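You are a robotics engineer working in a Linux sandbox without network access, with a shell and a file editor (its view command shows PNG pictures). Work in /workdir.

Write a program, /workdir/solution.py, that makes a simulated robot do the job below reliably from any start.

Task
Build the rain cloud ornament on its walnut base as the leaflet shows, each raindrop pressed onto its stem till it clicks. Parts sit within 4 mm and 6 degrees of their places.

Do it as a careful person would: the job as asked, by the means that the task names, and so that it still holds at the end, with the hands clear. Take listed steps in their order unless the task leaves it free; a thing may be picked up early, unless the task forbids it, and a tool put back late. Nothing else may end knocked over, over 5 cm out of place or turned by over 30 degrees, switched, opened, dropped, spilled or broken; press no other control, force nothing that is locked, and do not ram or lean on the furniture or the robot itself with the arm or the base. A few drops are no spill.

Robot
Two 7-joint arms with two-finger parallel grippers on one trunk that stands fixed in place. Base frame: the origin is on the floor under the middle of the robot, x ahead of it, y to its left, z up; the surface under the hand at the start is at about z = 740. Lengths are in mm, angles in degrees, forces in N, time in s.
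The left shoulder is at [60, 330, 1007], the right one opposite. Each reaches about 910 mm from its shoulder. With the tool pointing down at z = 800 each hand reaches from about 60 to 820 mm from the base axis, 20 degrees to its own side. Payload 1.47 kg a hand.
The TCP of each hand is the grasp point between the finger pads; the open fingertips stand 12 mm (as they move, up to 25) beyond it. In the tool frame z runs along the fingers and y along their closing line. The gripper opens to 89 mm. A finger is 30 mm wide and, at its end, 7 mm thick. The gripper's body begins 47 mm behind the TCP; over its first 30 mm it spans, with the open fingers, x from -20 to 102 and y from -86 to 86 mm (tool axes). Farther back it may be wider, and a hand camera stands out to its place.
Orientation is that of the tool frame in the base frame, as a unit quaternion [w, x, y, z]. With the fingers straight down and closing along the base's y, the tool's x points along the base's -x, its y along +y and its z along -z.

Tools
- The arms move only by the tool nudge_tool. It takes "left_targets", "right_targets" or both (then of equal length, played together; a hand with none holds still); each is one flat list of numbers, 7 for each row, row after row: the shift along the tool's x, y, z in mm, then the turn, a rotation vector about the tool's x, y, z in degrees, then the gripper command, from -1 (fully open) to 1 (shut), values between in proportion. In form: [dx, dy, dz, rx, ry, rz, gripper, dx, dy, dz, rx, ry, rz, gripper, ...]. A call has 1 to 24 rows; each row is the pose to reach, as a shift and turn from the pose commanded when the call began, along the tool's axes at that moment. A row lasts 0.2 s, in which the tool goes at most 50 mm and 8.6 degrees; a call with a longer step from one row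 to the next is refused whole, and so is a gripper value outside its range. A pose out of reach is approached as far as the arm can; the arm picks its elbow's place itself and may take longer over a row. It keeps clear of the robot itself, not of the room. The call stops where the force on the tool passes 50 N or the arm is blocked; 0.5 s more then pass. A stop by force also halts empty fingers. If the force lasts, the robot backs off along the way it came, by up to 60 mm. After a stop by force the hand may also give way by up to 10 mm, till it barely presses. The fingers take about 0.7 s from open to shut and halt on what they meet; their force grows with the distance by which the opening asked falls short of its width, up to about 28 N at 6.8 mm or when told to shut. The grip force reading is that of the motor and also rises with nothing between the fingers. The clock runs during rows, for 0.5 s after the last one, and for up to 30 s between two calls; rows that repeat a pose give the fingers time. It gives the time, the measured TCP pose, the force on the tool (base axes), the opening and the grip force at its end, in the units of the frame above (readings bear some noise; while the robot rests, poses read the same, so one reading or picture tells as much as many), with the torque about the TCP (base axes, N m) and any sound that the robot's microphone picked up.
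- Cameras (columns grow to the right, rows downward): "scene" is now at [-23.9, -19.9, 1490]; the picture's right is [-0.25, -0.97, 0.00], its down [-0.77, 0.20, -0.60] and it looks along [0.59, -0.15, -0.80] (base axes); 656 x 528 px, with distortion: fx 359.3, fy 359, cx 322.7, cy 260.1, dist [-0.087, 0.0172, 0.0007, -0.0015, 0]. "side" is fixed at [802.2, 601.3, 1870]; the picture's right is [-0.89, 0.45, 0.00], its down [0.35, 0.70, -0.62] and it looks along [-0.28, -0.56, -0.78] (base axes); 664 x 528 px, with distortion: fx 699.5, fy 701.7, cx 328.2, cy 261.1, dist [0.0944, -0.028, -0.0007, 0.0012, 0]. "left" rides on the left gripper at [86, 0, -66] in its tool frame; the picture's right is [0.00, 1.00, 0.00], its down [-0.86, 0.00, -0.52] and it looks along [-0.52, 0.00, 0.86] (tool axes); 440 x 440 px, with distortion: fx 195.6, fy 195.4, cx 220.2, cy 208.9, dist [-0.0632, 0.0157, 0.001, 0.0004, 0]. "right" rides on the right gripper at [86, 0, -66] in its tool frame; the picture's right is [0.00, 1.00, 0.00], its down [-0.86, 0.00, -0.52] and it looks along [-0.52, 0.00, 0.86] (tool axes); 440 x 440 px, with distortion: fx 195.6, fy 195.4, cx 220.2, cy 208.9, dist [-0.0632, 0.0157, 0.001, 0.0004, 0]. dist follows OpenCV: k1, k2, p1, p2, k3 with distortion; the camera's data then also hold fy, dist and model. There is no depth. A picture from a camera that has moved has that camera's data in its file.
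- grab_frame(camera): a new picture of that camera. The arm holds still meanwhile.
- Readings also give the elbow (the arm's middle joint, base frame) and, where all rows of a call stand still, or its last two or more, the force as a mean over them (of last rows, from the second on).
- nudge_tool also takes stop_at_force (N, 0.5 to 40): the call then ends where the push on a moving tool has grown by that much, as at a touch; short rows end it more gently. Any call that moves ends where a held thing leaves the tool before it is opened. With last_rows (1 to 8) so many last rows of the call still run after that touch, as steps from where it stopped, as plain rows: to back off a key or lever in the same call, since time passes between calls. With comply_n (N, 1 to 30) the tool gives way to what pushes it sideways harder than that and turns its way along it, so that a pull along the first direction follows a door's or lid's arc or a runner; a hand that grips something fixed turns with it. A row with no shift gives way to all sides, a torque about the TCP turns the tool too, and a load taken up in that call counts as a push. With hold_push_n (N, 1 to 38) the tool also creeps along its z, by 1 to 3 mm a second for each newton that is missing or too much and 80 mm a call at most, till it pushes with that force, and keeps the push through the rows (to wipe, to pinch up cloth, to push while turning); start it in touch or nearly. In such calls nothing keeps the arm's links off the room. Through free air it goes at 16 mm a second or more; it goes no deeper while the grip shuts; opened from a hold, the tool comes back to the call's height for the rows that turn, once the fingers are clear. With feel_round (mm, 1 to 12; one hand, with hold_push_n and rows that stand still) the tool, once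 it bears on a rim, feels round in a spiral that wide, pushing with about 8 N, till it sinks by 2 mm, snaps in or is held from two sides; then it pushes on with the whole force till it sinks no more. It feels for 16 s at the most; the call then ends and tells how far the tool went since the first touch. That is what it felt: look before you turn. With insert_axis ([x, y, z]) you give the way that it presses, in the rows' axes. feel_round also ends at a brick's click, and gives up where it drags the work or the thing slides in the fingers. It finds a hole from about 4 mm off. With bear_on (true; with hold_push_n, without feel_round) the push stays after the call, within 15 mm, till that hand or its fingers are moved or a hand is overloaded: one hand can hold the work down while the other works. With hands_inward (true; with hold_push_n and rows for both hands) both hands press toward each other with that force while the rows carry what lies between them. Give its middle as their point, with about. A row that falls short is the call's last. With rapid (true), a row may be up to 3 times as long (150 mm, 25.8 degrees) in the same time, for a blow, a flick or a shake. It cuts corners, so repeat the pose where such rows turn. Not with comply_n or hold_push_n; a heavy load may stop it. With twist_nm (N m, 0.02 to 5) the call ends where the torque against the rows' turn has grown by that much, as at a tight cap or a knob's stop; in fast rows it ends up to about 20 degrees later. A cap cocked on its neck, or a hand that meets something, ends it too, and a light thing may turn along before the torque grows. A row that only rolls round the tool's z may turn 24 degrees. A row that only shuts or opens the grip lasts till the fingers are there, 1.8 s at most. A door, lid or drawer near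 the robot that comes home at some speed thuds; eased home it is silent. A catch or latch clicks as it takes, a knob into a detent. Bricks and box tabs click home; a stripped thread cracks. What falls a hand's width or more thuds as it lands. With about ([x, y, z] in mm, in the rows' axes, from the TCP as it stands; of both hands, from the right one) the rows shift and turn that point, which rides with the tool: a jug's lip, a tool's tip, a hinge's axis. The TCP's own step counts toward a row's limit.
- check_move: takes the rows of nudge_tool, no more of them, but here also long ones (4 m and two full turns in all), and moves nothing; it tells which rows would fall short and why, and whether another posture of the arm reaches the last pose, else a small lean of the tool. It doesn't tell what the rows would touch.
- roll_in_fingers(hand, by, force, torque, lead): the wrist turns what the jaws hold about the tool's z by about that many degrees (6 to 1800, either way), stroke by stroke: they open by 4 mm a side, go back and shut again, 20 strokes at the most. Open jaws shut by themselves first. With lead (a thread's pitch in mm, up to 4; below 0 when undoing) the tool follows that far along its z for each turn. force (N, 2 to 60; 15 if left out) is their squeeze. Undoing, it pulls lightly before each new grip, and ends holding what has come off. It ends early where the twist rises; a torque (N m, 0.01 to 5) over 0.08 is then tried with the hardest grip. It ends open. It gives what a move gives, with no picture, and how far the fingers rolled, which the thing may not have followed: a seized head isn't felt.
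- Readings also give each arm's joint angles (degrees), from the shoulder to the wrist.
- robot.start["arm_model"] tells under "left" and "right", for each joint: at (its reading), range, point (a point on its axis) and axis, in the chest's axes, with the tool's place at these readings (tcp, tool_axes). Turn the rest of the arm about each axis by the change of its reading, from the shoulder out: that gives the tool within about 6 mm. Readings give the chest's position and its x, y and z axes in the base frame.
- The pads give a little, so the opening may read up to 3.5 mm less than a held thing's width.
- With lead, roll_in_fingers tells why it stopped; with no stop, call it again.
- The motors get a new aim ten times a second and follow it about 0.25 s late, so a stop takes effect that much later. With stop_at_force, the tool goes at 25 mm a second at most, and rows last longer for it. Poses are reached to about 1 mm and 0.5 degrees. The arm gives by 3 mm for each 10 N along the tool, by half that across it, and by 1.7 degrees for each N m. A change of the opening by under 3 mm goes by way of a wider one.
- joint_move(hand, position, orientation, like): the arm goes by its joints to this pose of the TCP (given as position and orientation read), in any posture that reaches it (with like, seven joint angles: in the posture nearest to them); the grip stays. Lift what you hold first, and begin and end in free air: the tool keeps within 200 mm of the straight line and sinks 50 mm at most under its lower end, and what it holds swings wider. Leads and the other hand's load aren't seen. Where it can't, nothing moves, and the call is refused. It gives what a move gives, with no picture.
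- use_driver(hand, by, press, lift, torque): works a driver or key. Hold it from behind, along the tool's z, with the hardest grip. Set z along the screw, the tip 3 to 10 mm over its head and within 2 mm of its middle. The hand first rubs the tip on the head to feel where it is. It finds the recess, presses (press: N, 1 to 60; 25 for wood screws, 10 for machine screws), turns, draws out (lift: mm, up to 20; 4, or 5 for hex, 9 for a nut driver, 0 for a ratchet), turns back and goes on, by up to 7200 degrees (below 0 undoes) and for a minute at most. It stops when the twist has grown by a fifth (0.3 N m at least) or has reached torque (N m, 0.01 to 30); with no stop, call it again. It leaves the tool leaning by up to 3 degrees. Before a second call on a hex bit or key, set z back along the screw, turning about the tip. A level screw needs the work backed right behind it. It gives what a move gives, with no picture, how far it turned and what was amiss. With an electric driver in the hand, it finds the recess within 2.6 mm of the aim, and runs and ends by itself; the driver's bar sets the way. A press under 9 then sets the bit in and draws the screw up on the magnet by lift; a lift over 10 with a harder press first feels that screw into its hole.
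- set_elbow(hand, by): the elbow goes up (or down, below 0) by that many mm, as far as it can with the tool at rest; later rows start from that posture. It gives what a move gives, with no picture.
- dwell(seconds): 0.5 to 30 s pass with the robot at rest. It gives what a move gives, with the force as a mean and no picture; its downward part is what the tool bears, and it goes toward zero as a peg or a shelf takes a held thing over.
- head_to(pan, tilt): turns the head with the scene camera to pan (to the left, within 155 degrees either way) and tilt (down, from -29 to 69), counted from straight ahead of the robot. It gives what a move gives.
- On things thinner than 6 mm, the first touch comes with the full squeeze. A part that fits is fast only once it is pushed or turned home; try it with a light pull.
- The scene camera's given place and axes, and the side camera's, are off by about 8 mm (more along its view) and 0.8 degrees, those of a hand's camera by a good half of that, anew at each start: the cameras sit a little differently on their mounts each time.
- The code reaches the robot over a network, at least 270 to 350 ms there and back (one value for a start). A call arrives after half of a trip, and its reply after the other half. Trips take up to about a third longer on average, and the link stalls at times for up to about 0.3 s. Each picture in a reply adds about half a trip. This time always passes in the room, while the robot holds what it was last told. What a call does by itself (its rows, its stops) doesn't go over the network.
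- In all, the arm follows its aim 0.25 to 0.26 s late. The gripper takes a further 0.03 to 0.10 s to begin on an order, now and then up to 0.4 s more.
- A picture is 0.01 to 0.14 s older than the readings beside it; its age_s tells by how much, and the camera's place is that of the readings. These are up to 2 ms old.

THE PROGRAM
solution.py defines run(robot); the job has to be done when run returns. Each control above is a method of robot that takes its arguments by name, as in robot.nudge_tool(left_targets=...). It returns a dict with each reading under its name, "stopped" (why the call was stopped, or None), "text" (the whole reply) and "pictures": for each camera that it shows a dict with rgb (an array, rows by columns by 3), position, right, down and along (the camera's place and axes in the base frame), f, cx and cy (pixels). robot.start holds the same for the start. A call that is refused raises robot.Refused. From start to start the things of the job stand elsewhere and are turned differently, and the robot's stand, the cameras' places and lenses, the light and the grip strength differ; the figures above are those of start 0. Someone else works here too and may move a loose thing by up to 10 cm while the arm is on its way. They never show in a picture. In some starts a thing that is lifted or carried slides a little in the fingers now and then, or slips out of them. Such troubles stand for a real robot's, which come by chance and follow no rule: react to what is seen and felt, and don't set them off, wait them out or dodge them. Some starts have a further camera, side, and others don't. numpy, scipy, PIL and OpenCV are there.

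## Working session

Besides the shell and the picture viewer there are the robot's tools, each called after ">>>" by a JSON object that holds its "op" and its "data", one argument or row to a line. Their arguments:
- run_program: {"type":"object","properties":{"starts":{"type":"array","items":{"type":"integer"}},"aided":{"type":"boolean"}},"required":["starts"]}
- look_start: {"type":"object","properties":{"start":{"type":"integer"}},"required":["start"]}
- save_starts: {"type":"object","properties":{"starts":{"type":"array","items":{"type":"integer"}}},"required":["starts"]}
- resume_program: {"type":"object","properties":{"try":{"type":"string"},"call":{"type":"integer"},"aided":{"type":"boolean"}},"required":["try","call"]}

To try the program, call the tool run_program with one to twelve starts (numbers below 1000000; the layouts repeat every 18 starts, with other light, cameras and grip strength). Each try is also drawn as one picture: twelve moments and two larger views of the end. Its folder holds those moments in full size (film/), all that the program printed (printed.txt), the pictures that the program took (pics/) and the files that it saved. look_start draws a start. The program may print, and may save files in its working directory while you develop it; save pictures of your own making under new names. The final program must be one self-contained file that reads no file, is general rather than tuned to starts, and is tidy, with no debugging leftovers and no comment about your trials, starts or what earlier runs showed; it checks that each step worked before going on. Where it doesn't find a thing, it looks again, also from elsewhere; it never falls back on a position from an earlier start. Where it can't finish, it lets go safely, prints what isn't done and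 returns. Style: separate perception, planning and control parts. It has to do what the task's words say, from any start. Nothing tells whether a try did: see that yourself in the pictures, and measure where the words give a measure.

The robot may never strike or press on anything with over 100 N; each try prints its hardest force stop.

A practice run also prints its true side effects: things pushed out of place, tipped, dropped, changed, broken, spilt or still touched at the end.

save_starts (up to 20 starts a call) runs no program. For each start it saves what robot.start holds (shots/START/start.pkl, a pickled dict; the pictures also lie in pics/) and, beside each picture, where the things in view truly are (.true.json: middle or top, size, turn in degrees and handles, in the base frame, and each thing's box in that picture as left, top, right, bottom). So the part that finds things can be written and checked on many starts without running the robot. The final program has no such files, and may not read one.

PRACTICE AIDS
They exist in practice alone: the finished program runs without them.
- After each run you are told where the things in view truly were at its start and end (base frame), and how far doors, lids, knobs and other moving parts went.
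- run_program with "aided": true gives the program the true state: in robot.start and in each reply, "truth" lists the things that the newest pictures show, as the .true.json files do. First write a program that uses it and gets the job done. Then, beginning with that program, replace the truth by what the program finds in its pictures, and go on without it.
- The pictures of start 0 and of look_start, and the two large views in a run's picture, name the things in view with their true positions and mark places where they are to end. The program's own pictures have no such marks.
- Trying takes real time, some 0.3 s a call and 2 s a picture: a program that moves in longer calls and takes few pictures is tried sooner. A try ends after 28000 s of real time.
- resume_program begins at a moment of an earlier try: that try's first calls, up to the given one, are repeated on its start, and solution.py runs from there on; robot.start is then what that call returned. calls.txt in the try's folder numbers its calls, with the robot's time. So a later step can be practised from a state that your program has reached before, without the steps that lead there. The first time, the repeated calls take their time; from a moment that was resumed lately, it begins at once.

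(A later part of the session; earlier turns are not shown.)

```bash
cd /workdir && cat src/p2_plan.py src/p3_act.py
```

```text
# =============================================================================
# Planning
# =============================================================================

class Setback(Exception):
    """A step didn't work; it may work when tried again."""


Grasp = collections.namedtuple("Grasp", "pick grip width opening rise cost")
Load = collections.namedtuple("Load", "part grip width")

# Where each part is gripped: its width there, its axis along the closing line, and the heights.
GRIPS = {"short stem": [(8, 1, (48,))], "long stem": [(8, 1, (62, 78))], "post": [(10, 1, (95, 150))],
         "raindrop": [(24, 1, (9.5,))], "white cloud": [(24, 1, (84,))],
         "gray cloud": [(10, 1, (49,)), (62, 0, (44,))], "sun": [(10, 1, (62,)), (57, 0, (67.3,))]}
LYING_ROD_GRIPS = {"short stem": (48, 42), "long stem": (56, 66), "post": (90,)}
HOVER = 16.0
SPINS = np.arange(0, 360, 15.0)


def tool_pose(yaw, tilt=0.0):
    """Fingers down with the camera toward the heading yaw, then tilted to point that way."""
    return frame(yaw=yaw) @ pitch(-tilt) @ roll(180)


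def tool_yaw(pose):
    return heading(pose[..., :3, 1]) + 90


def raised(pose, by):
    return shifted(pose, by * UP)


def balls(radius, xs, ys, zs):
    centres = lattice(xs, ys, zs)
    return np.c_[centres, np.full(len(centres), radius)]


BODY = np.vstack([balls(10, [-12, 12], [-43, -15, 15, 43], [-56]),
                  balls(28, [0], [-27, 0, 27], [-75, -95]),
                  balls(38, [0], [-17, 17], [-120, -145]),
                  balls(22, [-37], [0], [-95, -112]),
                  balls(24, [84, 96], [0], [-85]),
                  balls(20, [55], [0], [-105]),
                  balls(44, [0], [0], [-175, -210, -245])])


def hand_balls(opening, load=None):
    """The hand, and what it holds, as balls (x, y, z, radius) in the tool frame."""
    tip = finger_tip(opening)

    def pair(out):
        return [-opening / 2 - out, opening / 2 + out]

    parts = [balls(0, [-15.5, 15.5], pair(3.5), [tip]),
             balls(3.5, [-12, -6, 0, 6, 12], pair(3.5), [tip - 3.5, tip - 9]),
             balls(7, [-9, 0, 9], pair(6.5), [tip - 17, tip - 26, tip - 35]),
             balls(12, [-4, 4], pair(14), [tip - 47, tip - 62]),
             balls(11, [0], pair(28), [tip - 56]),
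             balls(12, [0], pair(41), [tip - 68, tip - 82]),
             BODY]
    if load:
        for centre, half, radius in load.part.shape.boxes:
            group = balls(radius + half[1], *(c + np.linspace(-h, h, int(h / radius * 1.6) + 1) * (h > 2)
                                              for c, h in zip(centre, half)))
            parts.append(np.c_[carry(load.grip, group[:, :3]), group[:, 3]])
    return np.vstack(parts)


class Kinematics:
    """An arm's joints, to tell which poses it reaches with ease."""

    def __init__(self, model, chest):
        self.zero = np.array(model["at"], float)
        self.limits = np.array(model["range"], float)
        self.points = carry(chest, model["point"])
        self.axes = unit(np.array(model["axis"], float)) @ chest[:3, :3].T
        self.tool = chest @ frame(*model["tcp"])
        self.tool[:3, :3] = chest[:3, :3] @ np.array(model["tool_axes"]).T
        self.shoulder = self.points[1]
        self.length = np.linalg.norm(np.diff(self.points[[1, 3, 5]], axis=0), axis=1).sum()
        self.sense = np.sign(self.axes[0, 2])

    def azimuth(self, points):
        return heading(points - self.shoulder)

    def twist(self, poses):
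        """The tool's yaw against the arm's plane; the last joint has to turn about so far."""
        return wrap(tool_yaw(poses) - self.azimuth(carry(poses, [0, 0, -250])))

    def forward(self, angles):
        pose = np.tile(np.eye(4), (len(angles), 1, 1))
        points, axes = [], []
        for point, axis, turn in zip(self.points, self.axes, (angles - self.zero).T):
            points.append(carry(pose, point))
            axes.append(pose[:, :3, :3] @ axis)
            pose = pose @ motion(np.c_[np.tile(point, (len(turn), 1)), np.outer(turn, axis)]) @ frame(*-point)
        return pose @ self.tool, np.stack(points, 1), np.stack(axes, 1)

    def solve(self, poses):
        """Elbow-up joint angles for poses, the joints' places, and how far each pose is missed."""
        angles = np.tile([0.0, 0, 0, 90, 0, 90, 0], (len(poses), 1))
        angles[:, 0] = self.sense * self.azimuth(poses[:, :3, 3])
        angles[:, 6] = -self.sense * self.twist(poses)
        elbow_up = np.tile(0.03 * np.eye(7)[:, [2, 4]], (len(poses), 1, 1))
        for _ in range(16):
            now, points, axes = self.forward(angles)
            shift = poses[:, :3, 3] - now[:, :3, 3]
            turn = Rotation.from_matrix(poses[:, :3, :3] @ np.swapaxes(now[:, :3, :3], 1, 2)).as_rotvec()
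            error = np.c_[shift / 300, turn, -0.03 * np.radians(angles[:, [2, 4]])]
            slope = np.dstack([np.cross(axes, now[:, None, :3, 3] - points) / 300, axes, elbow_up])
            normal = slope @ np.swapaxes(slope, 1, 2) + 1e-3 * np.eye(7)
            step = np.degrees(np.linalg.solve(normal, slope @ error[..., None]))[..., 0]
            step *= np.minimum(1, 25 / (abs(step).max(1, keepdims=True) + 1e-9))
            angles = np.clip(angles + step, self.limits[:, 0] + 3, self.limits[:, 1] - 3)
        return angles, points, 300 * np.linalg.norm(error[:, :6], axis=1)

    def strain(self, poses):
        """A cost for poses near the end of the arm's reach or a joint's range; and the forearm as balls."""
        angles, points, miss = self.solve(poses)
        slack = np.minimum(angles - self.limits[:, 0], self.limits[:, 1] - angles).min(1)
        stretch = np.linalg.norm(points[:, 5] - self.shoulder, axis=1) / self.length
        bend = 2 * np.degrees(np.arccos(np.minimum(stretch, 1)))
        cost = np.exp((20 - bend) / 7) + 3 * np.exp(-slack / 9) + 0.4 * np.exp(-np.maximum(angles[:, 5], -5) / 12)
        forearm = points[:, 5:6] + np.linspace(0, 0.6, 4)[:, None] * (points[:, 3:4] - points[:, 5:6])
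        return np.where((miss < 1.5) & (bend > 9), cost, np.inf), forearm


class Planner:
    """Chooses grasps, viewpoints and ways for one arm."""

    def __init__(self, kinematics, room):
        self.kinematics = kinematics
        self.room = room
        self.random = np.random.default_rng(0)

    def crowding(self, centres, radii, ignore=(), scale=7.0):
        """For each set of balls, a cost for being near things; infinite where one touches."""
        floor = (centres[..., 2] - radii - np.minimum(0.4 * radii, 10)).min(-1) - self.room.table
        cost = np.where(floor < -1.0, np.inf, 0.0)
        for thing in self.room.things:
            if thing not in ignore:
                corners = carry(thing.pose, thing.shape.skin)
                margin = (radii + 6 * scale)[..., None]
                near = np.all((centres > corners.min(0) - margin) & (centres < corners.max(0) + margin), -1)
                gaps = np.full(near.shape, 999.0)
                gaps[near] = thing.distance(centres[near])
                gap = (gaps - radii).min(-1)
                cost += np.where(gap < 0.5, np.inf, 2 * np.exp(-np.maximum(gap, 0) / scale))
        if self.room.clutter:
            gap = (self.room.clutter.distance(centres) - radii).min(-1)
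            cost += np.where(gap < -8, np.inf, 3 * np.exp(-gap / scale))
        return cost

    def station_cost(self, poses, opening, rises=(0,), ignore=(), load=None, scale=7.0):
        """How awkward each pose is for hand and arm, there and straight above it."""
        hand = hand_balls(opening, load)
        cost = np.where(poses[:, 2, 2] < -0.15, 0.0, np.inf)
        for rise in rises:
            alive = np.isfinite(cost)
            cost[alive] += self.crowding(carry(raised(poses[alive], rise), hand[:, :3]), hand[:, 3], ignore, scale)
        for rise in {rises[0], rises[-1]}:
            alive = np.isfinite(cost)
            if alive.any():
                strain, forearm = self.kinematics.strain(raised(poses[alive], rise))
                cost[alive] += 1.5 * strain + self.crowding(forearm, np.full(4, 58.0), ignore, scale)
        return cost / len(rises)

    # ---- Grasps -------------------------------------------------------------

    def holds(self, part):
        """The ways to hold a part as it stands or lies: tool pose, width, contact point, cost."""
        if part.support:
            floor = carry(part.support.pose, part.support.shape.corners)[:, 2].max()
        else:
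            floor = carry(part.pose, part.shape.corners)[:, 2].min()
        for width, axis, heights in GRIPS[part.kind]:
            closing = part.pose[:3, axis]
            if part.shape.round and not part.upright:
                closing, heights = np.cross(part.pose[:3, 2], UP), LYING_ROD_GRIPS.get(part.kind, heights)
            if abs(closing[2]) > 0.5:
                continue
            sides = (90,) if part.shape.round and part.upright else (90, -90)
            for height, side, tilt in itertools.product(heights, sides, np.arange(-52.5, 53, 7.5)):
                contact = carry(part.pose, [0, 0, height])
                inward, deep = pad_place(contact[2] - floor - 1.0, tilt)
                pad = frame((15.5 - inward) * np.sign(tilt), 0, deep - finger_tip(width))
                pose = shifted(tool_pose(heading(closing) + side, tilt), contact) @ pad
                cost = 0.2 * (tilt / 30) ** 2 + 2 / min(inward, deep) + (width > 50) + max(height - 70, 0) / 80
                if np.min(part.distance(carry(pose, BODY[:, :3])) - BODY[:, 3]) > 5:
                    yield pose, width, contact, cost

    def grasp(self, part, goal, seat, now, daring=0.0):
        """The best grasp with which the part can be taken up and also put at the goal, or None."""
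        holds = list(self.holds(part))
        best = None
        for width in sorted({hold[1] for hold in holds}):
            poses, _, contacts, costs = map(np.array, zip(*(hold for hold in holds if hold[1] == width)))
            grips = np.linalg.inv(poses) @ part.pose
            turns, extra = pick_turns(part)
            pivots = motion(np.c_[contacts, 0 * contacts])[:, None]
            picks = pivots @ turns @ np.linalg.inv(pivots) @ poses[:, None]
            opening = min(width + (36 if part.kind == "white cloud" else 15), FULL_OPENING)
            rise = max(carry(part.pose, part.shape.corners)[:, 2].max() - contacts[:, 2].min() + 26, 40)
            taking = self.station_cost(picks.reshape(-1, 4, 4), opening, (0, rise / 2, rise), [part])
            taking = taking.reshape(len(poses), -1) + extra + costs[:, None]
            taking += abs(self.kinematics.twist(picks) - self.kinematics.twist(now)) / 1500
            taking += daring * self.random.random(taking.shape)
            places, putting = self.placings(part, grips, width, goal, seat)
            turning = abs(self.kinematics.twist(picks)[:, :, None] - self.kinematics.twist(places)[:, None]) / 1000
            total = taking[:, :, None] + putting[:, None] + turning
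            hold, turn, _ = np.unravel_index(total.argmin(), total.shape)
            if total.min() < (best.cost if best else np.inf):
                best = Grasp(picks[hold, turn], grips[hold], width, opening, rise, total.min())
        return best

    def placings(self, part, grips, width, goal, seat):
        """For each grip, the tool poses that put the part at the goal, and their costs.

        A part that sinks home by its weight may be let go a little short of it.
        """
        spins = SPINS if part.shape.round else (0, 180)
        shorts = (0, 8) if seat and not part.upright and part.kind != "raindrop" or width > 50 else (0,)
        ways = lattice([0], [0], shorts, [0], [0], spins)
        places = goal @ motion(ways) @ np.linalg.inv(grips)[:, None]
        rise = HOVER + (SEAT_DEPTH[part.kind] if seat else 0)
        cost = self.station_cost(places.reshape(-1, 4, 4), width + 9, (0, rise / 2, rise), [part])
        cost = cost.reshape(len(grips), -1) + ways[:, 2] / 8 + 0.5 * (1 + places[..., 2, 2]) ** 2
        return places, cost + (0 if part.shape.round else ways[:, 5] / 120)

    def placing(self, load, goal, seat, now, daring=0.0):
        """The best tool pose to put the held part at the goal."""
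        places, cost = self.placings(load.part, load.grip[None], load.width, goal, seat)
        cost = cost + abs(self.kinematics.twist(places) - self.kinematics.twist(now)) / 1000
        cost = cost + daring * self.random.random(cost.shape)
        if not np.isfinite(cost.min()):
            raise Setback(f"the {load.part.kind} can't be brought to its place as it is held")
        return places[0, cost.argmin()]

    # ---- Viewpoints and ways ------------------------------------------------

    def viewpoint(self, point, yaw, distance, opening, load=None):
        """A tool pose whose camera sees a point from about the heading yaw, or None."""
        options = lattice(np.arange(-60, 61, 15), np.arange(-12, 49, 12), [1, 1.2, 1.45])
        sight = CAMERA_ON_TOOL[:3, :3] @ unit(np.array([0, -0.14, 1]))
        poses = np.array([shifted(tool_pose(yaw + turn, tilt), point)
                          @ frame(*-(CAMERA_ON_TOOL[:3, 3] + sight * distance * far)) for turn, tilt, far in options])
        cost = self.station_cost(poses, opening, load=load, scale=18.0)
        cost += (options[:, 0] / 60) ** 2 + (options[:, 1] + 12) / 50 + 2 * (options[:, 2] - 1)
        return poses[cost.argmin()] if np.isfinite(cost.min()) else None

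    def route(self, start, twist, goal, openings, load=None):
        """Tool poses that lead up, over and down from the start to the goal, clear of all things."""
        ends = np.array([start, goal])
        twists = self.kinematics.twist(ends)
        twists[0] = twist + wrap(twists[0] - twist)
        azimuths = self.kinematics.azimuth(carry(ends, [0, 0, -250]))
        turn = twists[1] - twists[0] + wrap(azimuths[1] - azimuths[0])
        out = (ends[:, :3, 3] - self.kinematics.shoulder) * [1, 1, 0]
        hand, changed = (hand_balls(opening, load) for opening in openings)
        ways = [glide(start, goal, turn)]
        for height in np.arange(ends[:, 2, 3].max(), max(self.room.table + 480, ends[:, 2, 3].max() + 1), 35):
            for radius in (999, 620, 500):
                pull = np.maximum(np.linalg.norm(out, axis=1, keepdims=True) - radius, 0)
                if radius == 999 or pull.max() > 15:
                    up, over = shifted(ends, np.outer(height - ends[:, 2, 3], UP) - unit(out) * pull)
                    ways.append(np.vstack([glide(start, up), glide(up, over, turn), glide(over, goal)]))
        costs = []
        for way in ways:
            early, late = np.split(np.vstack([start[None], way]), [len(way) // 2 + 1])
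            centres = np.vstack([carry(early, hand[:, :3]), carry(late, changed[:, :3])])
            centres = np.vstack([centres[:-1] + share * np.diff(centres, axis=0) for share in (0.34, 0.67, 1)])
            costs.append(self.crowding(centres, hand[:, 3], scale=9.0).sum() + 0.15 * len(way))
        for i in np.argsort(costs):
            strain, forearm = self.kinematics.strain(ways[i])
            strain += self.crowding(forearm, np.full(4, 58.0))
            if np.isfinite(costs[i] + strain[2:].sum()):
                return ways[i]
        raise Setback("there is no free way for the hand")


def pad_place(headroom, tilt):
    """Where on a tilted pad to grip: how far from its lower side and from its tip.

    headroom is how far the pad's lowest corner may reach below the grip point.
    """
    sine, cosine = abs(np.sin(np.radians(tilt))) + 1e-6, np.cos(np.radians(tilt))
    headroom = max(headroom, 2.0)
    inward = min(15.5, max(headroom / 2, headroom - 15 * cosine) / sine)
    return inward, min(15.0, (headroom - inward * sine) / cosine)


def pick_turns(part):
    """Turns of the hand about the grip point that end in the same hold, and their costs."""
    if part.shape.round and part.upright:
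        return motion(np.outer(SPINS, np.eye(6)[5])), 0 * SPINS
    leans = np.array([0, -8, 8, -16, 16] if part.kind == "white cloud" else [0])
    return motion(np.outer(leans, np.r_[0, 0, 0, part.pose[:3, 0]])), abs(leans) / 5


def glide(start, goal, turn=None, step=42.0):
    """Poses on the straight way to the goal, eased at both ends; turn is the change of yaw on it."""
    turn = wrap(tool_yaw(goal) - tool_yaw(start)) if turn is None else turn
    shift = goal[:3, 3] - start[:3, 3]
    rest = difference(frame(yaw=turn) @ start, goal)[3:]
    rows = max(np.linalg.norm(shift) / step, np.hypot(turn, np.linalg.norm(rest)) / 7.5)
    count = int(np.ceil(rows + 1e-6)) + (rows > 0.5)
    speeds = np.minimum(2, np.minimum(np.arange(count) + 1, count - np.arange(count)))
    shares = np.cumsum(speeds) / speeds.sum()
    poses = motion(np.outer(shares * turn, np.eye(6)[5])) @ start @ motion(np.outer(shares, np.r_[0, 0, 0, rest]))
    poses[:, :3, 3] = start[:3, 3] + np.outer(shares, shift)
    return poses


def free_place(room, shoulders):
    """A place on the table with room around it, handy for all the given shoulders."""
    places = lattice(np.arange(300, 600, 20), np.arange(-500, 501, 20), [room.table + 15])
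    gaps = np.min([obstacle.distance(places) for obstacle in room.things + [room.clutter]], 0)
    stretch = np.max([abs(np.linalg.norm((places - shoulder)[:, :2], axis=1) - 430) for shoulder in shoulders], 0)
    return frame(*places[np.argmax(np.minimum(gaps, 110) - 0.3 * stretch), :2], room.table)


# =============================================================================
# Control
# =============================================================================

class Slipped(Setback):
    """The part has left the fingers."""


class Arm:
    """One arm, with its gripper and its camera."""

    def __init__(self, robot, side, room):
        self.robot = robot
        self.side = side
        self.reading = robot.start
        chest = frame(*robot.start["chest position"])
        chest[:3, :3] = np.array(robot.start["chest axes"]).T
        self.kinematics = Kinematics(robot.start["arm_model"][side], chest)
        self.planner = Planner(self.kinematics, room)
        self.mount = Mount()
        self.offsets = collections.deque(maxlen=10)
        self.command = -1.0
        self.load = None
        self.sounds = ""
        outward = np.sign(self.kinematics.shoulder[1])
        self.rest_pose = shifted(tool_pose(60 * outward), [220, 680 * outward, TABLE_Z + 380])

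    def read(self, name):
        return self.reading[f"{self.side}_{name}"]

    @property
    def opening(self):
        return self.read("gripper_width")

    @property
    def pose(self):
        """The tool's pose, in the same measure as its camera's pictures."""
        pose, offset = self._read_pose(), np.mean(self.offsets or [np.zeros(6)], 0)
        return frame(*pose[:3, 3]) @ motion(offset) @ shifted(pose, -pose[:3, 3])

    def _read_pose(self):
        pose = frame(*self.read("position"))
        pose[:3, :3] = Rotation.from_quat(np.roll(self.read("orientation"), -1)).as_matrix()
        return pose

    @property
    def twist(self):
        return -self.kinematics.sense * self.read("joint angles")[6]

    def look(self):
        picture = self.robot.grab_frame(camera=self.side)["pictures"][self.side]
        view = View(picture, self.mount, self.opening)
        pose = self._read_pose()
        self.offsets.append((difference(pose, view.tool).reshape(2, 3) @ pose[:3, :3].T).ravel())
        return view

    def wait(self, seconds):
        self._take(self.robot.dwell(seconds=seconds))

    def _take(self, reply):
        self.reading = reply
        self.sounds += str(reply.get("heard") or "")
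        if self.load and (self.opening < self.load.width - 4.5 or "left the tool" in (reply["stopped"] or "")):
            raise Slipped(f"the {self.load.part.kind} slipped out of the fingers")

    # ---- Moves through free air ---------------------------------------------

    def follow(self, poses, opening=None, **options):
        """Takes the tool through poses, one for each row; tells whether it went all the way."""
        commands = np.full(len(poses), self.command)
        if opening is not None:
            commands[len(poses) // 2:] = self.command = max(1 - 2 * opening / FULL_OPENING, -1.0)
        for first in range(0, len(poses), 22):
            rows = np.c_[difference(self.pose, np.array(poses[first:first + 22])), commands[first:first + 22]]
            self._take(self.robot.nudge_tool(**{f"{self.side}_targets": rows.ravel().tolist()}, **options))
            if self.reading["stopped"] or np.linalg.norm(difference(self.pose, poses[first + len(rows) - 1])) > 6:
                return False
        return True

    def move(self, goal, step=42.0, **options):
        return self.follow(glide(self.pose, goal, step=step), **options)

    def travel(self, goal, opening=None):
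        """Goes to a pose by a free way; an empty hand sets its opening halfway."""
        way = self.planner.route(self.pose, self.twist, goal, (self.opening, opening or self.opening), self.load)
        if not self.follow(way, opening):
            raise Setback(f"the {self.side} arm fell short: {self.reading['stopped'] or 'out of reach'}")

    def unwind(self, goal):
        """Goes by the joints to a pose in free air, arriving with the elbow up."""
        angles = self.kinematics.solve(goal[None])[0][0]
        orientation = np.roll(Rotation.from_matrix(goal[:3, :3]).as_quat(), 1)
        self._take(self.robot.joint_move(hand=self.side, position=goal[:3, 3].tolist(),
                                         orientation=orientation.tolist(), like=angles.tolist()))

    def look_at(self, point, yaw, distance=300.0):
        """A list with a view of the point from about that heading; empty if there is no way to get one."""
        pose = self.planner.viewpoint(point, yaw, distance, self.opening if self.load else FULL_OPENING, self.load)
        if pose is None:
            return []
        self.travel(pose, None if self.load else FULL_OPENING)
        return [self.look()]

    def rest(self):
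        if np.linalg.norm(difference(self.pose, self.rest_pose)) > 20:
            self.travel(self.rest_pose)

    # ---- Moves near things --------------------------------------------------

    def open(self, opening):
        self.load = None
        self.follow([self.pose], opening)

    def shut(self):
        self.follow([self.pose] * 3, 0.0)

    def close_in(self, goal, point, heights, tolerance=0.5):
        """Comes down over the goal in steps, making up at each for where a point of the tool is off."""
        for height in list(heights) + [heights[-1]] * 2:
            self.move(raised(goal, height), stop_at_force=6)
            off = carry(self.pose, point) - carry(goal, point)
            if self.reading["stopped"] or (height == heights[-1] and np.hypot(*off[:2]) < tolerance):
                return

    def lower(self, by, force=5.0):
        """Goes straight down, gently, till it has gone so far or meets that force."""
        return self.move(raised(self.pose, -by), step=3.0, stop_at_force=force)

    def rise(self, by, step=20.0):
        return self.move(raised(self.pose, by), step=step)

    def press(self, force, search=None):
        """Pushes straight down; with search, feels round so widely for a hole first."""
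        options = {"feel_round": search} if search else {}
        self.follow([self.pose] * 4, hold_push_n=force, insert_axis=(-self.pose[2, :3]).tolist(), **options)
```

```bash
cd /workdir && cat src/p4_job.py footer.py; ls -la runs/009_start2 runs/009_start0; ls runs/009_start2/pics | wc -l
```

```text
# =============================================================================
# The job
# =============================================================================

# The leaflet's steps: each part, and where it goes along the base, to the right as seen from the front.
STEPS = ([("short stem", x) for x in (-72, 0, 72)] + [("long stem", x) for x in (-36, 36)]
         + [("raindrop", x) for x in (0, -72, 72, -36, 36)] + [("post", x) for x in (-110, 110)]
         + [("white cloud", 0), ("sun", SLOT_X), ("gray cloud", -SLOT_X)])
TRIES = 3
PROBES = [(0, 0), (1.8, 0), (-1.8, 0), (0, 1.6), (0, -1.6), (3.6, 0), (-3.6, 0)]


class Job:
    def __init__(self, robot):
        self.robot = robot
        self.room = Room()
        self.arms = [Arm(robot, side, self.room) for side in ("left", "right")]
        self.helper, self.builder = self.arms
        self.base = None
        self.built = {}

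    def use(self, arm):
        """Gives the table to one arm."""
        for other in self.arms:
            if other is not arm:
                other.rest()
        return arm

    def nearest_arm(self, point):
        return min(self.arms, key=lambda arm: np.linalg.norm(point - arm.kinematics.shoulder))

    # ---- Looking around -----------------------------------------------------

    def survey(self):
        """Finds everything on the table, and how each hand's camera sits."""
        room = self.room
        overview, views = self.overlook()
        room.discover_leaflets(overview, views)
        views = self.find_base(views)
        own = [view for view in views if view.mount is self.builder.mount]
        for kind in CONTENTS:
            self.find_fixture(kind, own)
        self.find_front(own)
        rack = room.of("rack")[0]
        other = [view for view in views if view.mount is self.helper.mount]
        other += self.circle(self.use(self.helper), rack.middle, (90, 0, -90, -150))
        fit(room.of("base", "rack", "post"), other, FIXED, room.things, WIDE_SEARCH, mount=self.helper.mount)
        views = own + other
        for leaflet in room.of("leaflet"):
            fit([leaflet], views, ON_TABLE, room.things, WIDE_SEARCH)
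        room.discover("white cloud", views, 1)
        room.discover("raindrop", views, 5)
        room.clutter = Clutter(views + [overview], room.things, room.table)

    def overlook(self):
        """First views from high above the table: the head's, and some of each hand."""
        def stations(arm, *places):
            for x, y, yaw in places:
                arm.unwind(shifted(tool_pose(yaw, 15), [x, y, TABLE_Z + 370]))
                yield arm.look()

        left, right = self.arms
        for arm in (right, left):
            arm.rise(max(TABLE_Z + 360 - arm.pose[2, 3], 0), step=42.0)
        right.unwind(right.rest_pose)
        views = list(stations(left, (450, 150, -20), (430, 380, 10)))
        left.rest()
        self.robot.head_to(pan=-15, tilt=48)
        overview = View(self.robot.grab_frame(camera="scene")["pictures"]["scene"], Mount())
        return overview, views + list(stations(right, (500, -450, -10), (450, -130, 10)))

    def circle(self, arm, point, turns, distance=300.0):
        """Views of a point from several sides, counted from the arm's own heading."""
        turns = sorted(wrap(np.array(turns, float)), reverse=arm.twist > 0)
        return [view for turn in turns for view in arm.look_at(point, arm.kinematics.azimuth(point) + turn, distance)]

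    def sweep(self, around):
        """More and more views of the table, beginning near a point."""
        points = lattice([340, 660], [-750, -450, -150, 150], [self.room.table])
        for point in sorted(points, key=lambda p: np.linalg.norm(p - around)):
            arm = self.builder if self.builder.load or not self.room.clutter else self.nearest_arm(point)
            yield self.circle(self.use(arm), point, (-35, 35), 380.0)

    def find_base(self, views):
        """Finds the base, and with it the table's height and how the builder's camera sits."""
        for more in itertools.chain([[]], self.sweep(self.builder.pose[:3, 3])):
            views = views + more
            for base in spot("base", views, self.room.table, self.room.things):
                self.builder = self.nearest_arm(base.middle)
                self.helper = next(arm for arm in self.arms if arm is not self.builder)
                turn = heading(base.pose[:3, 0]) - self.builder.kinematics.azimuth(base.middle)
                views += self.circle(self.use(self.builder), base.middle, turn + np.arange(4) * 90, 315.0)
                own = [view for view in views if view.mount is self.builder.mount]
                fit([base], own, (30, 30, 3, 0, 0, 10), (), WIDE_SEARCH, mount=self.builder.mount)
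                if self.room.belief(base, own) > 0.78:
                    self.base, self.room.table = base, base.pose[2, 3]
                    self.room.things.append(base)
                    return views
                self.builder.mount.error = np.zeros(6)
        raise Setback("the base is not to be seen")

    def find_fixture(self, kind, views):
        for more in itertools.chain([[]], self.sweep(self.base.middle)):
            views += more
            if self.room.discover_fixture(kind, views):
                return
        raise Setback(f"the {kind} is not to be seen")

    def find_front(self, views):
        """Turns the base's frame so that its brass plate is at the front."""
        for turn in (None, 90, -90, 60, -60, 120, -120):
            if turn:
                face = carry(self.base.pose, [0, 48 * np.sign(turn), 13])
                views = views + self.builder.look_at(face, heading(self.base.pose[:3, 0]) + turn, 260.0)
            side = plate_side(self.base, views, self.room.things)
            if side:
                self.base.pose = self.base.pose @ frame(yaw=90 + 90 * side)
                return
        raise Setback("the base's plate is not to be seen")

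    def search(self, kind, around):
        """Looks for a loose part: near a point first, then all over the table."""
        around = np.r_[around[:2], self.room.table]
        views = self.circle(self.use(self.nearest_arm(around)), around, (-50, 50), 340.0)
        for views in itertools.chain([views], self.sweep(around)):
            for guess in self.room.guesses(kind, views):
                arm = self.use(self.nearest_arm(guess.middle))
                close = self.circle(arm, guess.middle, (-80, 0, 80), 190.0 + LENGTH[kind] / 2)
                if self.room.discover(kind, close, 1, fallen=True):
                    return
        raise Setback(f"no loose {kind} is to be seen")

    def track_base(self, view):
        """Brings the base's pose up to date; tells whether it still stood where it was."""
        before = self.base.pose
        if self.room.track(self.base, [view]):
            return np.linalg.norm(difference(before, self.base.pose)) < 3
        for views in itertools.chain([self.circle(self.builder, self.base.middle, (-60, 60), 380.0)],
                                     self.sweep(self.base.middle)):
            if self.room.relocate(self.base, views):
                return False
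        raise Setback("the base is not to be seen")

    # ---- Building -----------------------------------------------------------

    def build(self):
        for step in STEPS:
            for attempt in range(TRIES):
                try:
                    self.fit_part(step, daring=0.4 * attempt)
                    break
                except (Setback, self.robot.Refused) as setback:
                    print(f"{describe(step)}: {setback}")
                    self.recover()
            else:
                raise Setback(f"{describe(step)} failed {TRIES} times")

    def fit_part(self, step, daring):
        """Takes a part of the step's kind and puts it into its seat."""
        if not self.builder.load:
            self.take(self.builder, *self.choose(step, daring))
        self.seat(self.builder, step, daring)

    def goal(self, step):
        """The pose that a step's part is to have, and the thing that it sits in or on."""
        kind, x = step
        if kind in BASE_HOLES:
            return self.base.pose @ frame(x, 0, BASE_HEIGHT - HOLE_DEPTH), self.base
        if kind == "raindrop":
            stem = self.built.get(("short stem", x)) or self.built["long stem", x]
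            return stem.pose @ frame(z=LENGTH[stem.kind] - SEAT_DEPTH[kind]), stem
        if kind == "white cloud":
            return self.base.pose @ frame(z=BASE_HEIGHT - HOLE_DEPTH + LENGTH["post"] - SEAT_DEPTH[kind]), self.base
        cloud = self.built["white cloud", 0]
        return cloud.pose @ frame(x, 0, SLOT_FLOOR), cloud

    def choose(self, step, daring):
        """The handiest loose part for a step, with its grasp; a part out of reach is fetched first."""
        kind, arm = step[0], self.builder
        for _ in range(3):
            if not self.loose(kind):
                self.search(kind, self.room.last_seen.get(kind, self.base.middle))
            options = [(part, arm.planner.grasp(part, *self.goal(step), arm.pose, daring)) for part in self.loose(kind)]
            part, grasp = min(options, key=lambda option: option[1].cost if option[1] else np.inf)
            if grasp and grasp.cost < 3 or not self.fetch(part, grasp.cost - 1.5 if grasp else np.inf, daring):
                break
        if not grasp:
            self.room.forget(part)
            raise Setback(f"no hand can get at the {kind}")
        return part, grasp

    def loose(self, kind):
        return [part for part in self.room.of(kind) if part not in self.built.values()]

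    def fetch(self, part, budget, daring):
        """Sets a part down where the builder gets at it well, if a hand can do so at less than that cost."""
        place = free_place(self.room, [arm.kinematics.shoulder for arm in self.arms])
        if part.kind == "raindrop":
            goals = [place]
        else:
            goals = [place @ frame(yaw=yaw) @ part.shape.resting(part.pose) for yaw in range(0, 360, 60)]
        if part.support:
            return False
        options = [(arm.planner.grasp(part, goal, None, arm.pose, daring), arm, goal)
                   for arm in self.arms for goal in goals]
        options = [option for option in options if option[0] and option[0].cost < budget]
        if options:
            grasp, arm, goal = min(options, key=lambda option: option[0].cost)
            self.take(arm, part, grasp)
            self.set_down(arm, goal)
        return bool(options)

    def take(self, arm, part, grasp):
        """Looks at the part from just above it, grips it and lifts it clear."""
        self.use(arm).travel(raised(grasp.pick, grasp.rise + 10), grasp.opening)
        before = part.pose
        if not self.room.track(part.support or part, [arm.look()]) and not part.support:
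            self.room.forget(part)
            raise Setback(f"the {part.kind} is no longer where it was")
        pick = part.pose @ np.linalg.inv(before) @ grasp.pick
        arm.close_in(pick, [0, 0, 15], (14, 6, 0), tolerance=0.8)
        if arm.pose[2, 3] > pick[2, 3] + 3:
            raise Setback(f"the fingers met something on the way to the {part.kind}")
        arm.shut()
        if abs(arm.opening - grasp.width) > 3:
            self.room.forget(part)
            raise Setback(f"the fingers missed the {part.kind}")
        off = difference(arm.pose, pick) * [1, 0, 1, 0, 1, 0]
        arm.load = Load(part, motion(off) @ grasp.grip, grasp.width)
        self.room.forget(part)
        arm.look()
        if not arm.rise(grasp.rise, step=10.0):
            raise Setback(f"the {part.kind} didn't come free")

    def set_down(self, arm, goal):
        """Puts the held part on the table."""
        part, grip, width = arm.load
        arm.travel(raised(arm.planner.placing(arm.load, goal, None, arm.pose), HOVER))
        arm.lower(HOVER + 8, force=3.0)
        part.put(arm.pose @ grip)
        arm.open(width + 14)
        self.room.things.append(part)
        arm.rise(50)

    def seat(self, arm, step, daring):
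        """Brings the held part over its seat, pushes it home, lets go and checks that it sits."""
        part, depth = arm.load.part, SEAT_DEPTH[step[0]]
        for _ in range(3):
            goal, support = self.goal(step)
            aim = np.linalg.inv(goal) @ arm.planner.placing(arm.load, goal, support, arm.pose, daring) @ arm.load.grip
            over = raised(goal @ aim @ np.linalg.inv(arm.load.grip), depth + HOVER)
            aside = 60 * np.sign(over[:3, 1] @ (arm.kinematics.shoulder - over[:3, 3])) * (part.kind == "white cloud")
            arm.travel(over @ frame(y=aside))
            view = arm.look()
            arm.load = arm.load._replace(grip=held_pose(part.kind, arm.load.grip, view))
            view.clear = view.without([Thing(part.kind, view.tool @ arm.load.grip)])
            if support.kind == "white cloud" and self.room.track(support, [view]) or self.track_base(view):
                break
        goal, support = self.goal(step)
        place = goal @ aim @ np.linalg.inv(arm.load.grip)
        self.insert(arm, place)
        top = carry(goal, part.shape.corners)[:, 2].max()
        arm.open(arm.load.width + 9)
        part.put(goal, support)
        self.room.things.append(part)
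        self.built[step] = part
        arm.rise(top + 40 - arm.pose[2, 3])
        arm.look()

    def insert(self, arm, place):
        kind = arm.load.part.kind
        depth, foot = SEAT_DEPTH[kind], arm.load.grip[:3, 3]
        arm.sounds = ""
        arm.move(raised(place, depth + HOVER))
        arm.close_in(place, foot, depth + np.array([8, 3]))
        for x, y in PROBES:
            if x or y:
                arm.rise(4)
                arm.close_in(shifted(place, carry(frame(yaw=tool_yaw(place)), [x, y, 0])), foot, [depth + 2.5], 0.7)
            arm.lower(arm.pose[2, 3] - place[2, 3] + 3, 3.0)
            if arm.pose[2, 3] - place[2, 3] > 2:
                arm.lower(arm.pose[2, 3] - place[2, 3] + 3, 6.0)
            if arm.pose[2, 3] - place[2, 3] < 2:
                break
            arm.look()
        else:
            raise Setback(f"the {kind} didn't go in")
        if kind == "raindrop" and "snap" not in arm.sounds:
            arm.lower(8, force=20)
            if "snap" not in arm.sounds:
                raise Setback("the raindrop didn't click")

    def recover(self):
        """After a setback, gets both hands into free air, and notes a part that is lost."""
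        for arm in self.arms:
            if np.linalg.norm(difference(arm.pose, arm.rest_pose)) < 20:
                continue
            try:
                arm.wait(1.5)
            except Slipped:
                self.room.last_seen[arm.load.part.kind] = arm.pose[:3, 3]
                arm.load = None
            if not arm.load:
                arm.open(max(arm.opening + 8, 20))
            arm.rise(35)

    def finish(self):
        """Lets go safely, takes both hands away, and says what isn't done."""
        for arm in self.arms:
            try:
                if arm.load:
                    self.set_down(arm, free_place(self.room, [arm.kinematics.shoulder]))
                arm.rest()
            except (Setback, self.robot.Refused) as setback:
                print(f"Clearing the {arm.side} hand: {setback}")
        missing = [describe(step) for step in STEPS if step not in self.built]
        print("Not done: " + "; ".join(missing) if missing else "The ornament is built.")


def describe(step):
    return f"{step[0]} at {step[1]:+.0f} mm"


def run(robot):
    job = Job(robot)
    try:
        job.survey()
        job.build()
    except (Setback, robot.Refused) as setback:
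        print(f"Giving up: {setback}")
    job.finish()


# ---- DEV FOOTER ----
import pickle, time, traceback
np.set_printoptions(suppress=True, linewidth=200, precision=1)
class _Rec:
    def __init__(s, r):
        s._r = r; s.start = r.start; s.Refused = r.Refused; s.log = []; s.notes = []; s.t = 0; s.truth = None
    def __getattr__(s, n):
        def f(**k):
            try: r = getattr(s._r, n)(**k)
            except s.Refused as e:
                s.log.append((n, k, str(e))); raise
            d = {a: b for a, b in r.items() if a != 'text' and (a != 'pictures' or n == 'grab_frame')}
            if 'pictures' in d: d['pictures'] = {c: {a: b for a, b in p.items() if a != 'rgb'} for c, p in d['pictures'].items()}
            s.log.append((n, k, d)); s.t = r.get('time_s', s.t)
            if n == 'grab_frame': s.truth = r.get('truth')
            if r.get('stopped') and 'as much as' not in r['stopped']: _note('STOP', r['stopped'][:60])
            for a in r:
                if 'out of reach' in a or 'fell' in a: _note('SHORT', a, r[a], r['left_joint angles'], r['right_joint angles'])
            if r.get('heard'): _note('HEARD', r['heard'])
            return r
        return f
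_R = None
def _note(*a): _R.notes.append(f'{len(_R.log)} t{_R.t:.0f} ' + ' '.join(map(str, a)))
_NAME = {'walnut base': 'base', 'brass post': 'post', 'small gray cloud': 'gray cloud'}
def _true(kind, mid):
    c = [t for t in _R.truth or [] if _NAME.get(t['name'], t['name']) == kind]
    return min(c, key=lambda t: np.linalg.norm(t['centre'] - mid)) if c else None
def _wrap(cls, name, after=None, before=None):
    f = getattr(cls, name)
    def g(s, *a, **k):
        if before: before(s, *a, **k)
        r = f(s, *a, **k)
        if after: after(s, r, *a, **k)
        return r
    setattr(cls, name, g)
def _tl(p): return f'{p[:3,3].round()} yaw{wrap(tool_yaw(p)):.0f} tilt{np.degrees(np.arcsin(p[2,0])):.0f}'
def _look(s, v):
    if s.load:
        t = Thing(s.load.part.kind, s.pose @ s.load.grip); u = _true(t.kind, t.middle)
        _R.log[-1][2]['load'] = (t.kind, s.load.grip)
        if u: _note('held', t.kind, 'true-est(tool)', (u['centre'] - t.middle) @ s.pose[:3, :3], 'tilt', u['tilt'], 'w', s.opening, s.read('grip_force'))
    _R.log[-1][2]['extra'] = (s.opening, s.mount.error.copy(), [(t.kind, t.pose) for t in s.planner.room.things])
_wrap(Arm, 'look', _look)
_wrap(Job, 'take', before=lambda s, arm, part, g: _note('TAKE', arm.side[0], part.kind, _tl(g.pick), f'cost{g.cost:.1f}'))
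_wrap(Job, 'seat', after=lambda s, r, arm, step, *a: _note('SEATED', step, _tl(arm.pose), np.int32(arm.read('joint angles'))))
_wrap(Arm, 'close_in', lambda s, r, goal, point, *a, **k: _note('close_in', carry(s.pose, point) - carry(goal, point), np.int32(s.read('joint angles'))))
_wrap(Arm, 'lower', lambda s, r, *a, **k: _note('lower', np.round(a, 1), r, s.pose[:3, 3], s.read('contact_force')))
_wrap(Arm, 'press', lambda s, r, *a, **k: _note('PRESS', a, s.pose[:3, 3], s.read('contact_force')))
def _tb(s, t, *a, **k): s._b = t.pose
def _ta(s, r, t, views, *a, **k):
    u = _true(t.kind, t.middle)
    _note('track', t.kind, r, f'{s.belief(t, views):.2f}', difference(s._b, t.pose)[[0, 1, 5]], 'true-est', u and (u['centre'] - t.middle))
_wrap(Room, 'track', _ta, _tb)
_wrap(Job, 'survey', lambda s, r: _note('SURVEY', [a.mount.error for a in s.arms], [(t.kind, *np.int32(t.pose[:2, 3]).tolist(), int(heading(t.pose[:3, 0]))) for t in s.room.things if not t.support]))
_wrap(Job, 'search', before=lambda s, *a: _note('SEARCH', *a), after=lambda s, r, *a: _note('FOUND', s.room.things[-1].middle, s.room.things[-1].pose[:3, 2].round(2).tolist(), _true(a[0], s.room.things[-1].middle)))
_hp = held_pose
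def held_pose(kind, grip, view):
    g = _hp(kind, grip, view); a, b = view.tool @ grip, view.tool @ g; F = frame(yaw=tool_yaw(view.tool))[:3, :3]
    _note('inhand', (b[:3, 3] - a[:3, 3]) @ F, a[:3, :3] @ difference(a, b)[3:] @ F); return g
_print = print
def print(*a): _print(*a); _note('PRINT', *a)
_run = run
#EXTRA
def run(robot):
    global _R
    _R = _Rec(robot)
    try: _run(_R)
    except Exception:
        print(traceback.format_exc()[-900:])
    finally:
        _print('t', _R.t, 'cpu', round(time.process_time()))
        if not getattr(robot, 'replay', False):
            open('notes.txt', 'w').write('\n'.join(_R.notes) + '\n')
            pickle.dump(({k: v for k, v in robot.start.items() if k not in ('pictures', 'text')}, _R.log), open('log.pkl', 'wb'))
runs/009_start0:
total 1132
drwxr-xr-x  4 agent agent    4096 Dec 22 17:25 .
drwxr-xr-x 33 agent agent    4096 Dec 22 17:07 ..
-rw-r--r--  1 agent agent   10574 Jan  1  1970 calls.txt
drwxr-xr-x  2 agent agent    4096 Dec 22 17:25 film
-rw-r--r--  1 agent agent 1031759 Jan  1  1970 film.png
drwxr-xr-x  2 agent agent   12288 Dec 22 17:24 pics
-rw-r--r--  1 agent agent     197 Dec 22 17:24 printed.txt
-rw-r--r--  1 agent agent   83559 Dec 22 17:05 solution.py

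runs/009_start2:
total 1188
drwxr-xr-x  4 agent agent    4096 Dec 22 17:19 .
drwxr-xr-x 33 agent agent    4096 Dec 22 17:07 ..
-rw-r--r--  1 agent agent    6523 Jan  1  1970 calls.txt
drwxr-xr-x  2 agent agent    4096 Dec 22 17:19 film
-rw-r--r--  1 agent agent 1101347 Jan  1  1970 film.png
drwxr-xr-x  2 agent agent    4096 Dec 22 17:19 pics
-rw-r--r--  1 agent agent     357 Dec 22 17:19 printed.txt
-rw-r--r--  1 agent agent   83559 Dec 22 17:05 solution.py
136
```

```bash
cd /workdir && for d in runs/008* runs/009* runs/007_start0 runs/006*; do echo "$d: $(ls $d | tr '\n' ' ') $(du -sh $d | cut -f1) pics $(ls $d/pics | wc -l)"; done; cat runs/009_start2/printed.txt; head -30 runs/009_start2/calls.txt; ls runs/009_start2/pics | head -12; df -h /workdir | tail -1
```

```text
runs/008_start0: calls.txt film film.png pics printed.txt solution.py  23M pics 182
runs/008_start5: calls.txt film film.png pics printed.txt solution.py  25M pics 188
runs/009_start0: calls.txt film film.png pics printed.txt solution.py  26M pics 212
runs/009_start1: calls.txt film film.png pics printed.txt solution.py  24M pics 174
runs/009_start10: calls.txt film film.png pics printed.txt solution.py  17M pics 116
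runs/009_start11: calls.txt film film.png pics printed.txt solution.py  24M pics 172
runs/009_start13: calls.txt film film.png pics printed.txt solution.py  12M pics 64
runs/009_start14: calls.txt film film.png pics printed.txt solution.py  22M pics 162
runs/009_start15: calls.txt film film.png pics printed.txt solution.py  19M pics 136
runs/009_start2: calls.txt film film.png pics printed.txt solution.py  19M pics 136
runs/009_start3: calls.txt film film.png pics printed.txt solution.py  24M pics 182
runs/009_start6: calls.txt film film.png pics printed.txt solution.py  24M pics 180
runs/009_start7: calls.txt film film.png pics printed.txt solution.py  25M pics 176
runs/009_start8: calls.txt film film.png pics printed.txt solution.py  18M pics 126
runs/007_start0: calls.txt film film.png log.pkl pics printed.txt shots.pkl solution.py  31M pics 70
runs/006_start2: calls.txt film film.png pics printed.txt shots.pkl solution.py  60M pics 164
post at -110 mm: the fingers met something on the way to the post
post at -110 mm: the fingers met something on the way to the post
post at -110 mm: the fingers met something on the way to the post
Giving up: post at -110 mm failed 3 times
Not done: post at -110 mm; post at +110 mm; white cloud at +0 mm; sun at +62 mm; gray cloud at -62 mm
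t 508.0 cpu 26
1 1.1 s nudge_tool
2 2.6 s nudge_tool
3 6.3 s joint_move
4 9.9 s joint_move
5 10.3 s grab_frame
6 12.2 s joint_move
7 12.5 s grab_frame
8 15.7 s nudge_tool
9 17.1 s head_to
10 17.4 s grab_frame
11 20.4 s joint_move
12 20.7 s grab_frame
13 23.6 s joint_move
14 23.9 s grab_frame
15 30.3 s nudge_tool
16 30.7 s grab_frame
17 34.5 s nudge_tool
18 34.9 s grab_frame
19 39.5 s nudge_tool
20 39.9 s grab_frame
21 43.3 s nudge_tool
22 43.7 s grab_frame
23 51.5 s nudge_tool
24 54.4 s nudge_tool
25 59.1 s nudge_tool
26 59.4 s grab_frame
27 65.0 s nudge_tool
28 66.2 s nudge_tool
29 66.5 s grab_frame
30 71.1 s nudge_tool
000_left.json
000_left.png
000_right.json
000_right.png
000_scene.json
000_scene.png
000_side.json
000_side.png
006_left.json
006_left.png
009_left.json
009_left.png
/dev/vda        252G  2.3G   79G   3% /
```

```bash
cd /workdir && cat ex_head.py | head -60; cat dev.py; cat ed.py; cat mont.py
```

```text
import numpy as np, pickle, time
from scipy.spatial.transform import Rotation as Rot
def quatR(q): return Rot.from_quat([q[1],q[2],q[3],q[0]]).as_matrix()
def Rz(a): return Rot.from_euler('z',a,degrees=True).as_matrix()
def Ry(a): return Rot.from_euler('y',a,degrees=True).as_matrix()
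def tool(yaw,tilt=0): return Rz(yaw)@Ry(-tilt)@np.diag([1.,-1,-1])
class Kin:
    def __init__(s,m,chest):
        s.at=np.array(m['at']);s.rng=np.array(m['range']);s.pt=np.array(m['point'])+chest
        s.ax=np.array(m['axis']);s.ax/=np.linalg.norm(s.ax,axis=1)[:,None];s.tcp=np.array(m['tcp'])+chest;s.R=np.array(m['tool_axes']).T
    def fk(s,q):
        R=np.eye(3);t=np.zeros(3);P=[];A=[]
        Rs=Rot.from_rotvec(s.ax*np.radians(q-s.at)[:,None]).as_matrix()
        for i in range(7):
            P.append(R@s.pt[i]+t);A.append(R@s.ax[i]);t=t+R@(s.pt[i]-Rs[i]@s.pt[i]);R=R@Rs[i]
        return R@s.tcp+t,R@s.R,np.array(P),np.array(A)
    def ik(s,p,R):
        best=None
        for j7 in (0,-110,110):
            q=np.array([0,0,0,90,0,90,j7],float)
            for it in range(80):
                p0,R0,P,A=s.fk(q)
                e=np.r_[(p-p0)/300,Rot.from_matrix(R@R0.T).as_rotvec(),-0.03*np.radians(q[2])]
                J=np.r_[np.cross(A,p0-P).T/300,A.T,[[0,0,0.03,0,0,0,0]]]
                d=np.degrees(np.linalg.solve(J.T@J+1e-3*np.eye(7),J.T@e));d*=min(1,20/np.abs(d).max())
                q=np.clip(q+d,s.rng[:,0]+2,s.rng[:,1]-2)
            c=np.linalg.norm(e)
            if best is None or c<best[0]-1e-4: best=(c,q)
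        return best[1]
class A:
    def __init__(s,robot):
        s.r=robot; s.last=robot.start; s.g={'left':-1,'right':-1}; s.shots=[]
        if 'arm_model' in robot.start: s.kin={h:Kin(robot.start['arm_model'][h],np.array(robot.start['chest position'])) for h in s.g}
        s.cmd={h:s.pose(h) for h in s.g}
    def pose(s,h): return np.array(s.last[h+'_position']),quatR(s.last[h+'_orientation'])
    def rep(s,h,tag):
        p0,R0=s.pose(h);p,R=s.cmd[h];L=s.last
        extra={k:v for k,v in L.items() if not k.startswith(('left_','right_','chest','head','time','text','pictures','truth','stopped')) and 'joints allow' not in k}
        print(h[0],tag,np.round(p,1),'err',np.round(p0-p,2),np.round(Rot.from_matrix(R0@R.T).as_rotvec(degrees=True),2),'F',L[h+'_contact_force'],'w',L[h+'_gripper_width'],L[h+'_grip_force'],np.round(L[h+'_joint angles']).astype(int),L['time_s'],L['stopped'] or '',extra or '')
    def jm(s,h,p,R):
        p=np.array(p,float);q=s.kin[h].ik(p,R);x,y,z,w=Rot.from_matrix(R).as_quat()
        try: s.last=s.r.joint_move(hand=h,position=p.tolist(),orientation=[w,x,y,z],like=q.tolist())
        except s.r.Refused as e: print('REFUSED',e,q);return
        s.cmd[h]=(p,R);s.rep(h,'jm '+str(q.round()))
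    def go(s,h,p=None,R=None,g=None,v=40,hold=1,**kw):
        if g is not None: s.g[h]=g
        p=s.cmd[h][0] if p is None else np.array(p,float); R=s.cmd[h][1] if R is None else R
        for it in range(6):
            p0,R0=s.cmd[h]
            d=R0.T@(p-p0); rv=Rot.from_matrix(R0.T@R).as_rotvec(degrees=True)
            n=int(max(np.linalg.norm(d)/v,np.linalg.norm(rv)/8))+1
            rows=[]
            for i in range(1,min(n+hold,24)+1): f=min(i/n,1); rows+=list(d*f)+list(rv*f)+[s.g[h]]
            s.last=s.r.nudge_tool(**{h+'_targets':[float(x) for x in rows]},**kw)
            s.cmd[h]=(p0+R0@d*f,R0@Rot.from_rotvec(rv*f,degrees=True).as_matrix())
            if n<=24 or s.last['stopped']: break
        s.rep(h,'go')
        if s.last['stopped'] or 'hold_push_n' in kw or np.linalg.norm(s.pose(h)[0]-s.cmd[h][0])>8: s.cmd[h]=s.pose(h)
    def shot(s,c,tag=''):
        r=s.r.grab_frame(camera=c);p=dict(r['pictures'][c]);p['tag']=tag;p['cam']=c;p['truth']=r.get('truth')
import glob,pickle,sys,time,json
exec(''.join(open(f).read() for f in sorted(glob.glob('/workdir/src/p*.py'))))
from mont import mont
np.set_printoptions(suppress=True,linewidth=200,precision=2)
NAME={'walnut base':'base','brass post':'post','small gray cloud':'gray cloud'}
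STARTS=(0,1,3,4,5,7,9,10,11,12,16,17)
def load(d):
    S=pickle.load(open(f'/workdir/runs/{d}/shots.pkl','rb'));M={c:Mount() for c in('left','right','scene','side')};V=[]
    for p in S:
        c=p['cam'];v=View(p,M[c],p['read'].get(c+'_gripper_width'));v.tag=p['tag'];v.cam=c;v.truth=p['truth'];V.append(v)
    return V,M
def true_things(tr):
    out=[Thing(NAME.get(t['name'],t['name']),frame(*t['centre'][:2],t['foot_top_z'][0],t['yaw'])) for t in tr]
    P=[t for t in out if t.kind=='post']
    if len(P)==2: out.append(Thing('rack',frame(P[0].pose[0,3]-22,(P[0].pose[1,3]+P[1].pose[1,3])/2,740,-90)))
    for t in list(out):
        if t.kind=='sun': out.append(Thing('holder',frame(t.pose[0,3],t.pose[1,3]+45,740,-90)))
    return out
def start_truth(s):
    from lib0 import truth
    return true_things(truth(s%18))
def desc(t): return np.r_[t.pose[:3,3],heading(t.pose[:3,0])].round(1)
def draw(v,things,hiders=(),s=2,crop=None,gain=1.3):
    im=np.clip(cv2.resize(v.rgb[...,::-1]*(0.6+0.4*v.clear[...,None]).astype(np.float32),None,fx=s,fy=s,interpolation=cv2.INTER_CUBIC)*gain,0,255).astype(np.uint8)
    for t in things:
        _,px,n=visible_edges(t,t.pose,v,hiders);o,f=find_edges(v,px,n,2.5)
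        for p,g in zip(px,f&(abs(o)<.75)): cv2.circle(im,tuple(np.int32(np.round((p+.5)*s-.5))),1 if s>1.5 else 0,(0,255,0) if g else (0,0,255),-1)
    if crop:
        c=np.int32(v.project(things[0].middle)*s);im=cv2.getRectSubPix(im,(crop,crop),(float(c[0]),float(c[1])))
    return im
def sub(f,*pairs):
    f='/workdir/src/'+{'0':'p0_kit','1':'p1_see','2':'p2_plan','3':'p3_act','4':'p4_job'}[f]+'.py' if len(f)==1 else f
    s=open(f).read()
    for a,b in zip(pairs[::2],pairs[1::2]):
        if isinstance(a,tuple):
            i=s.index(a[0]);j=s.index(a[1],i+1) if a[1] else len(s);s=s[:i]+b+s[j:]
        else:
            assert s.count(a)==1,(f,a,s.count(a))
            s=s.replace(a,b)
    open(f,'w').write(s)
import sys,cv2,numpy as np
def mont(files,out,cols=3,scale=1.5,rot=True,crop=None,gain=1.0,label=True):
    ims=[]
    for f in files:
        im=cv2.imread(f) if isinstance(f,str) else f
        if crop: im=im[crop[1]:crop[3],crop[0]:crop[2]]
        if rot: im=im[::-1,::-1]
        im=cv2.resize(im,None,fx=scale,fy=scale,interpolation=cv2.INTER_CUBIC)
        im=np.clip(im*float(gain),0,255).astype(np.uint8)
        if label and isinstance(f,str): cv2.putText(im,f.split('/')[-1][:-4],(3,15),0,0.5,(0,255,255))
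        ims.append(im)
    h=max(i.shape[0] for i in ims);w=max(i.shape[1] for i in ims)
    rows=(len(ims)+cols-1)//cols
    M=np.zeros((rows*h,cols*w,3),np.uint8)
    for k,i in enumerate(ims): M[k//cols*h:k//cols*h+i.shape[0],k%cols*w:k%cols*w+i.shape[1]]=i
    cv2.imwrite(out,M)
```

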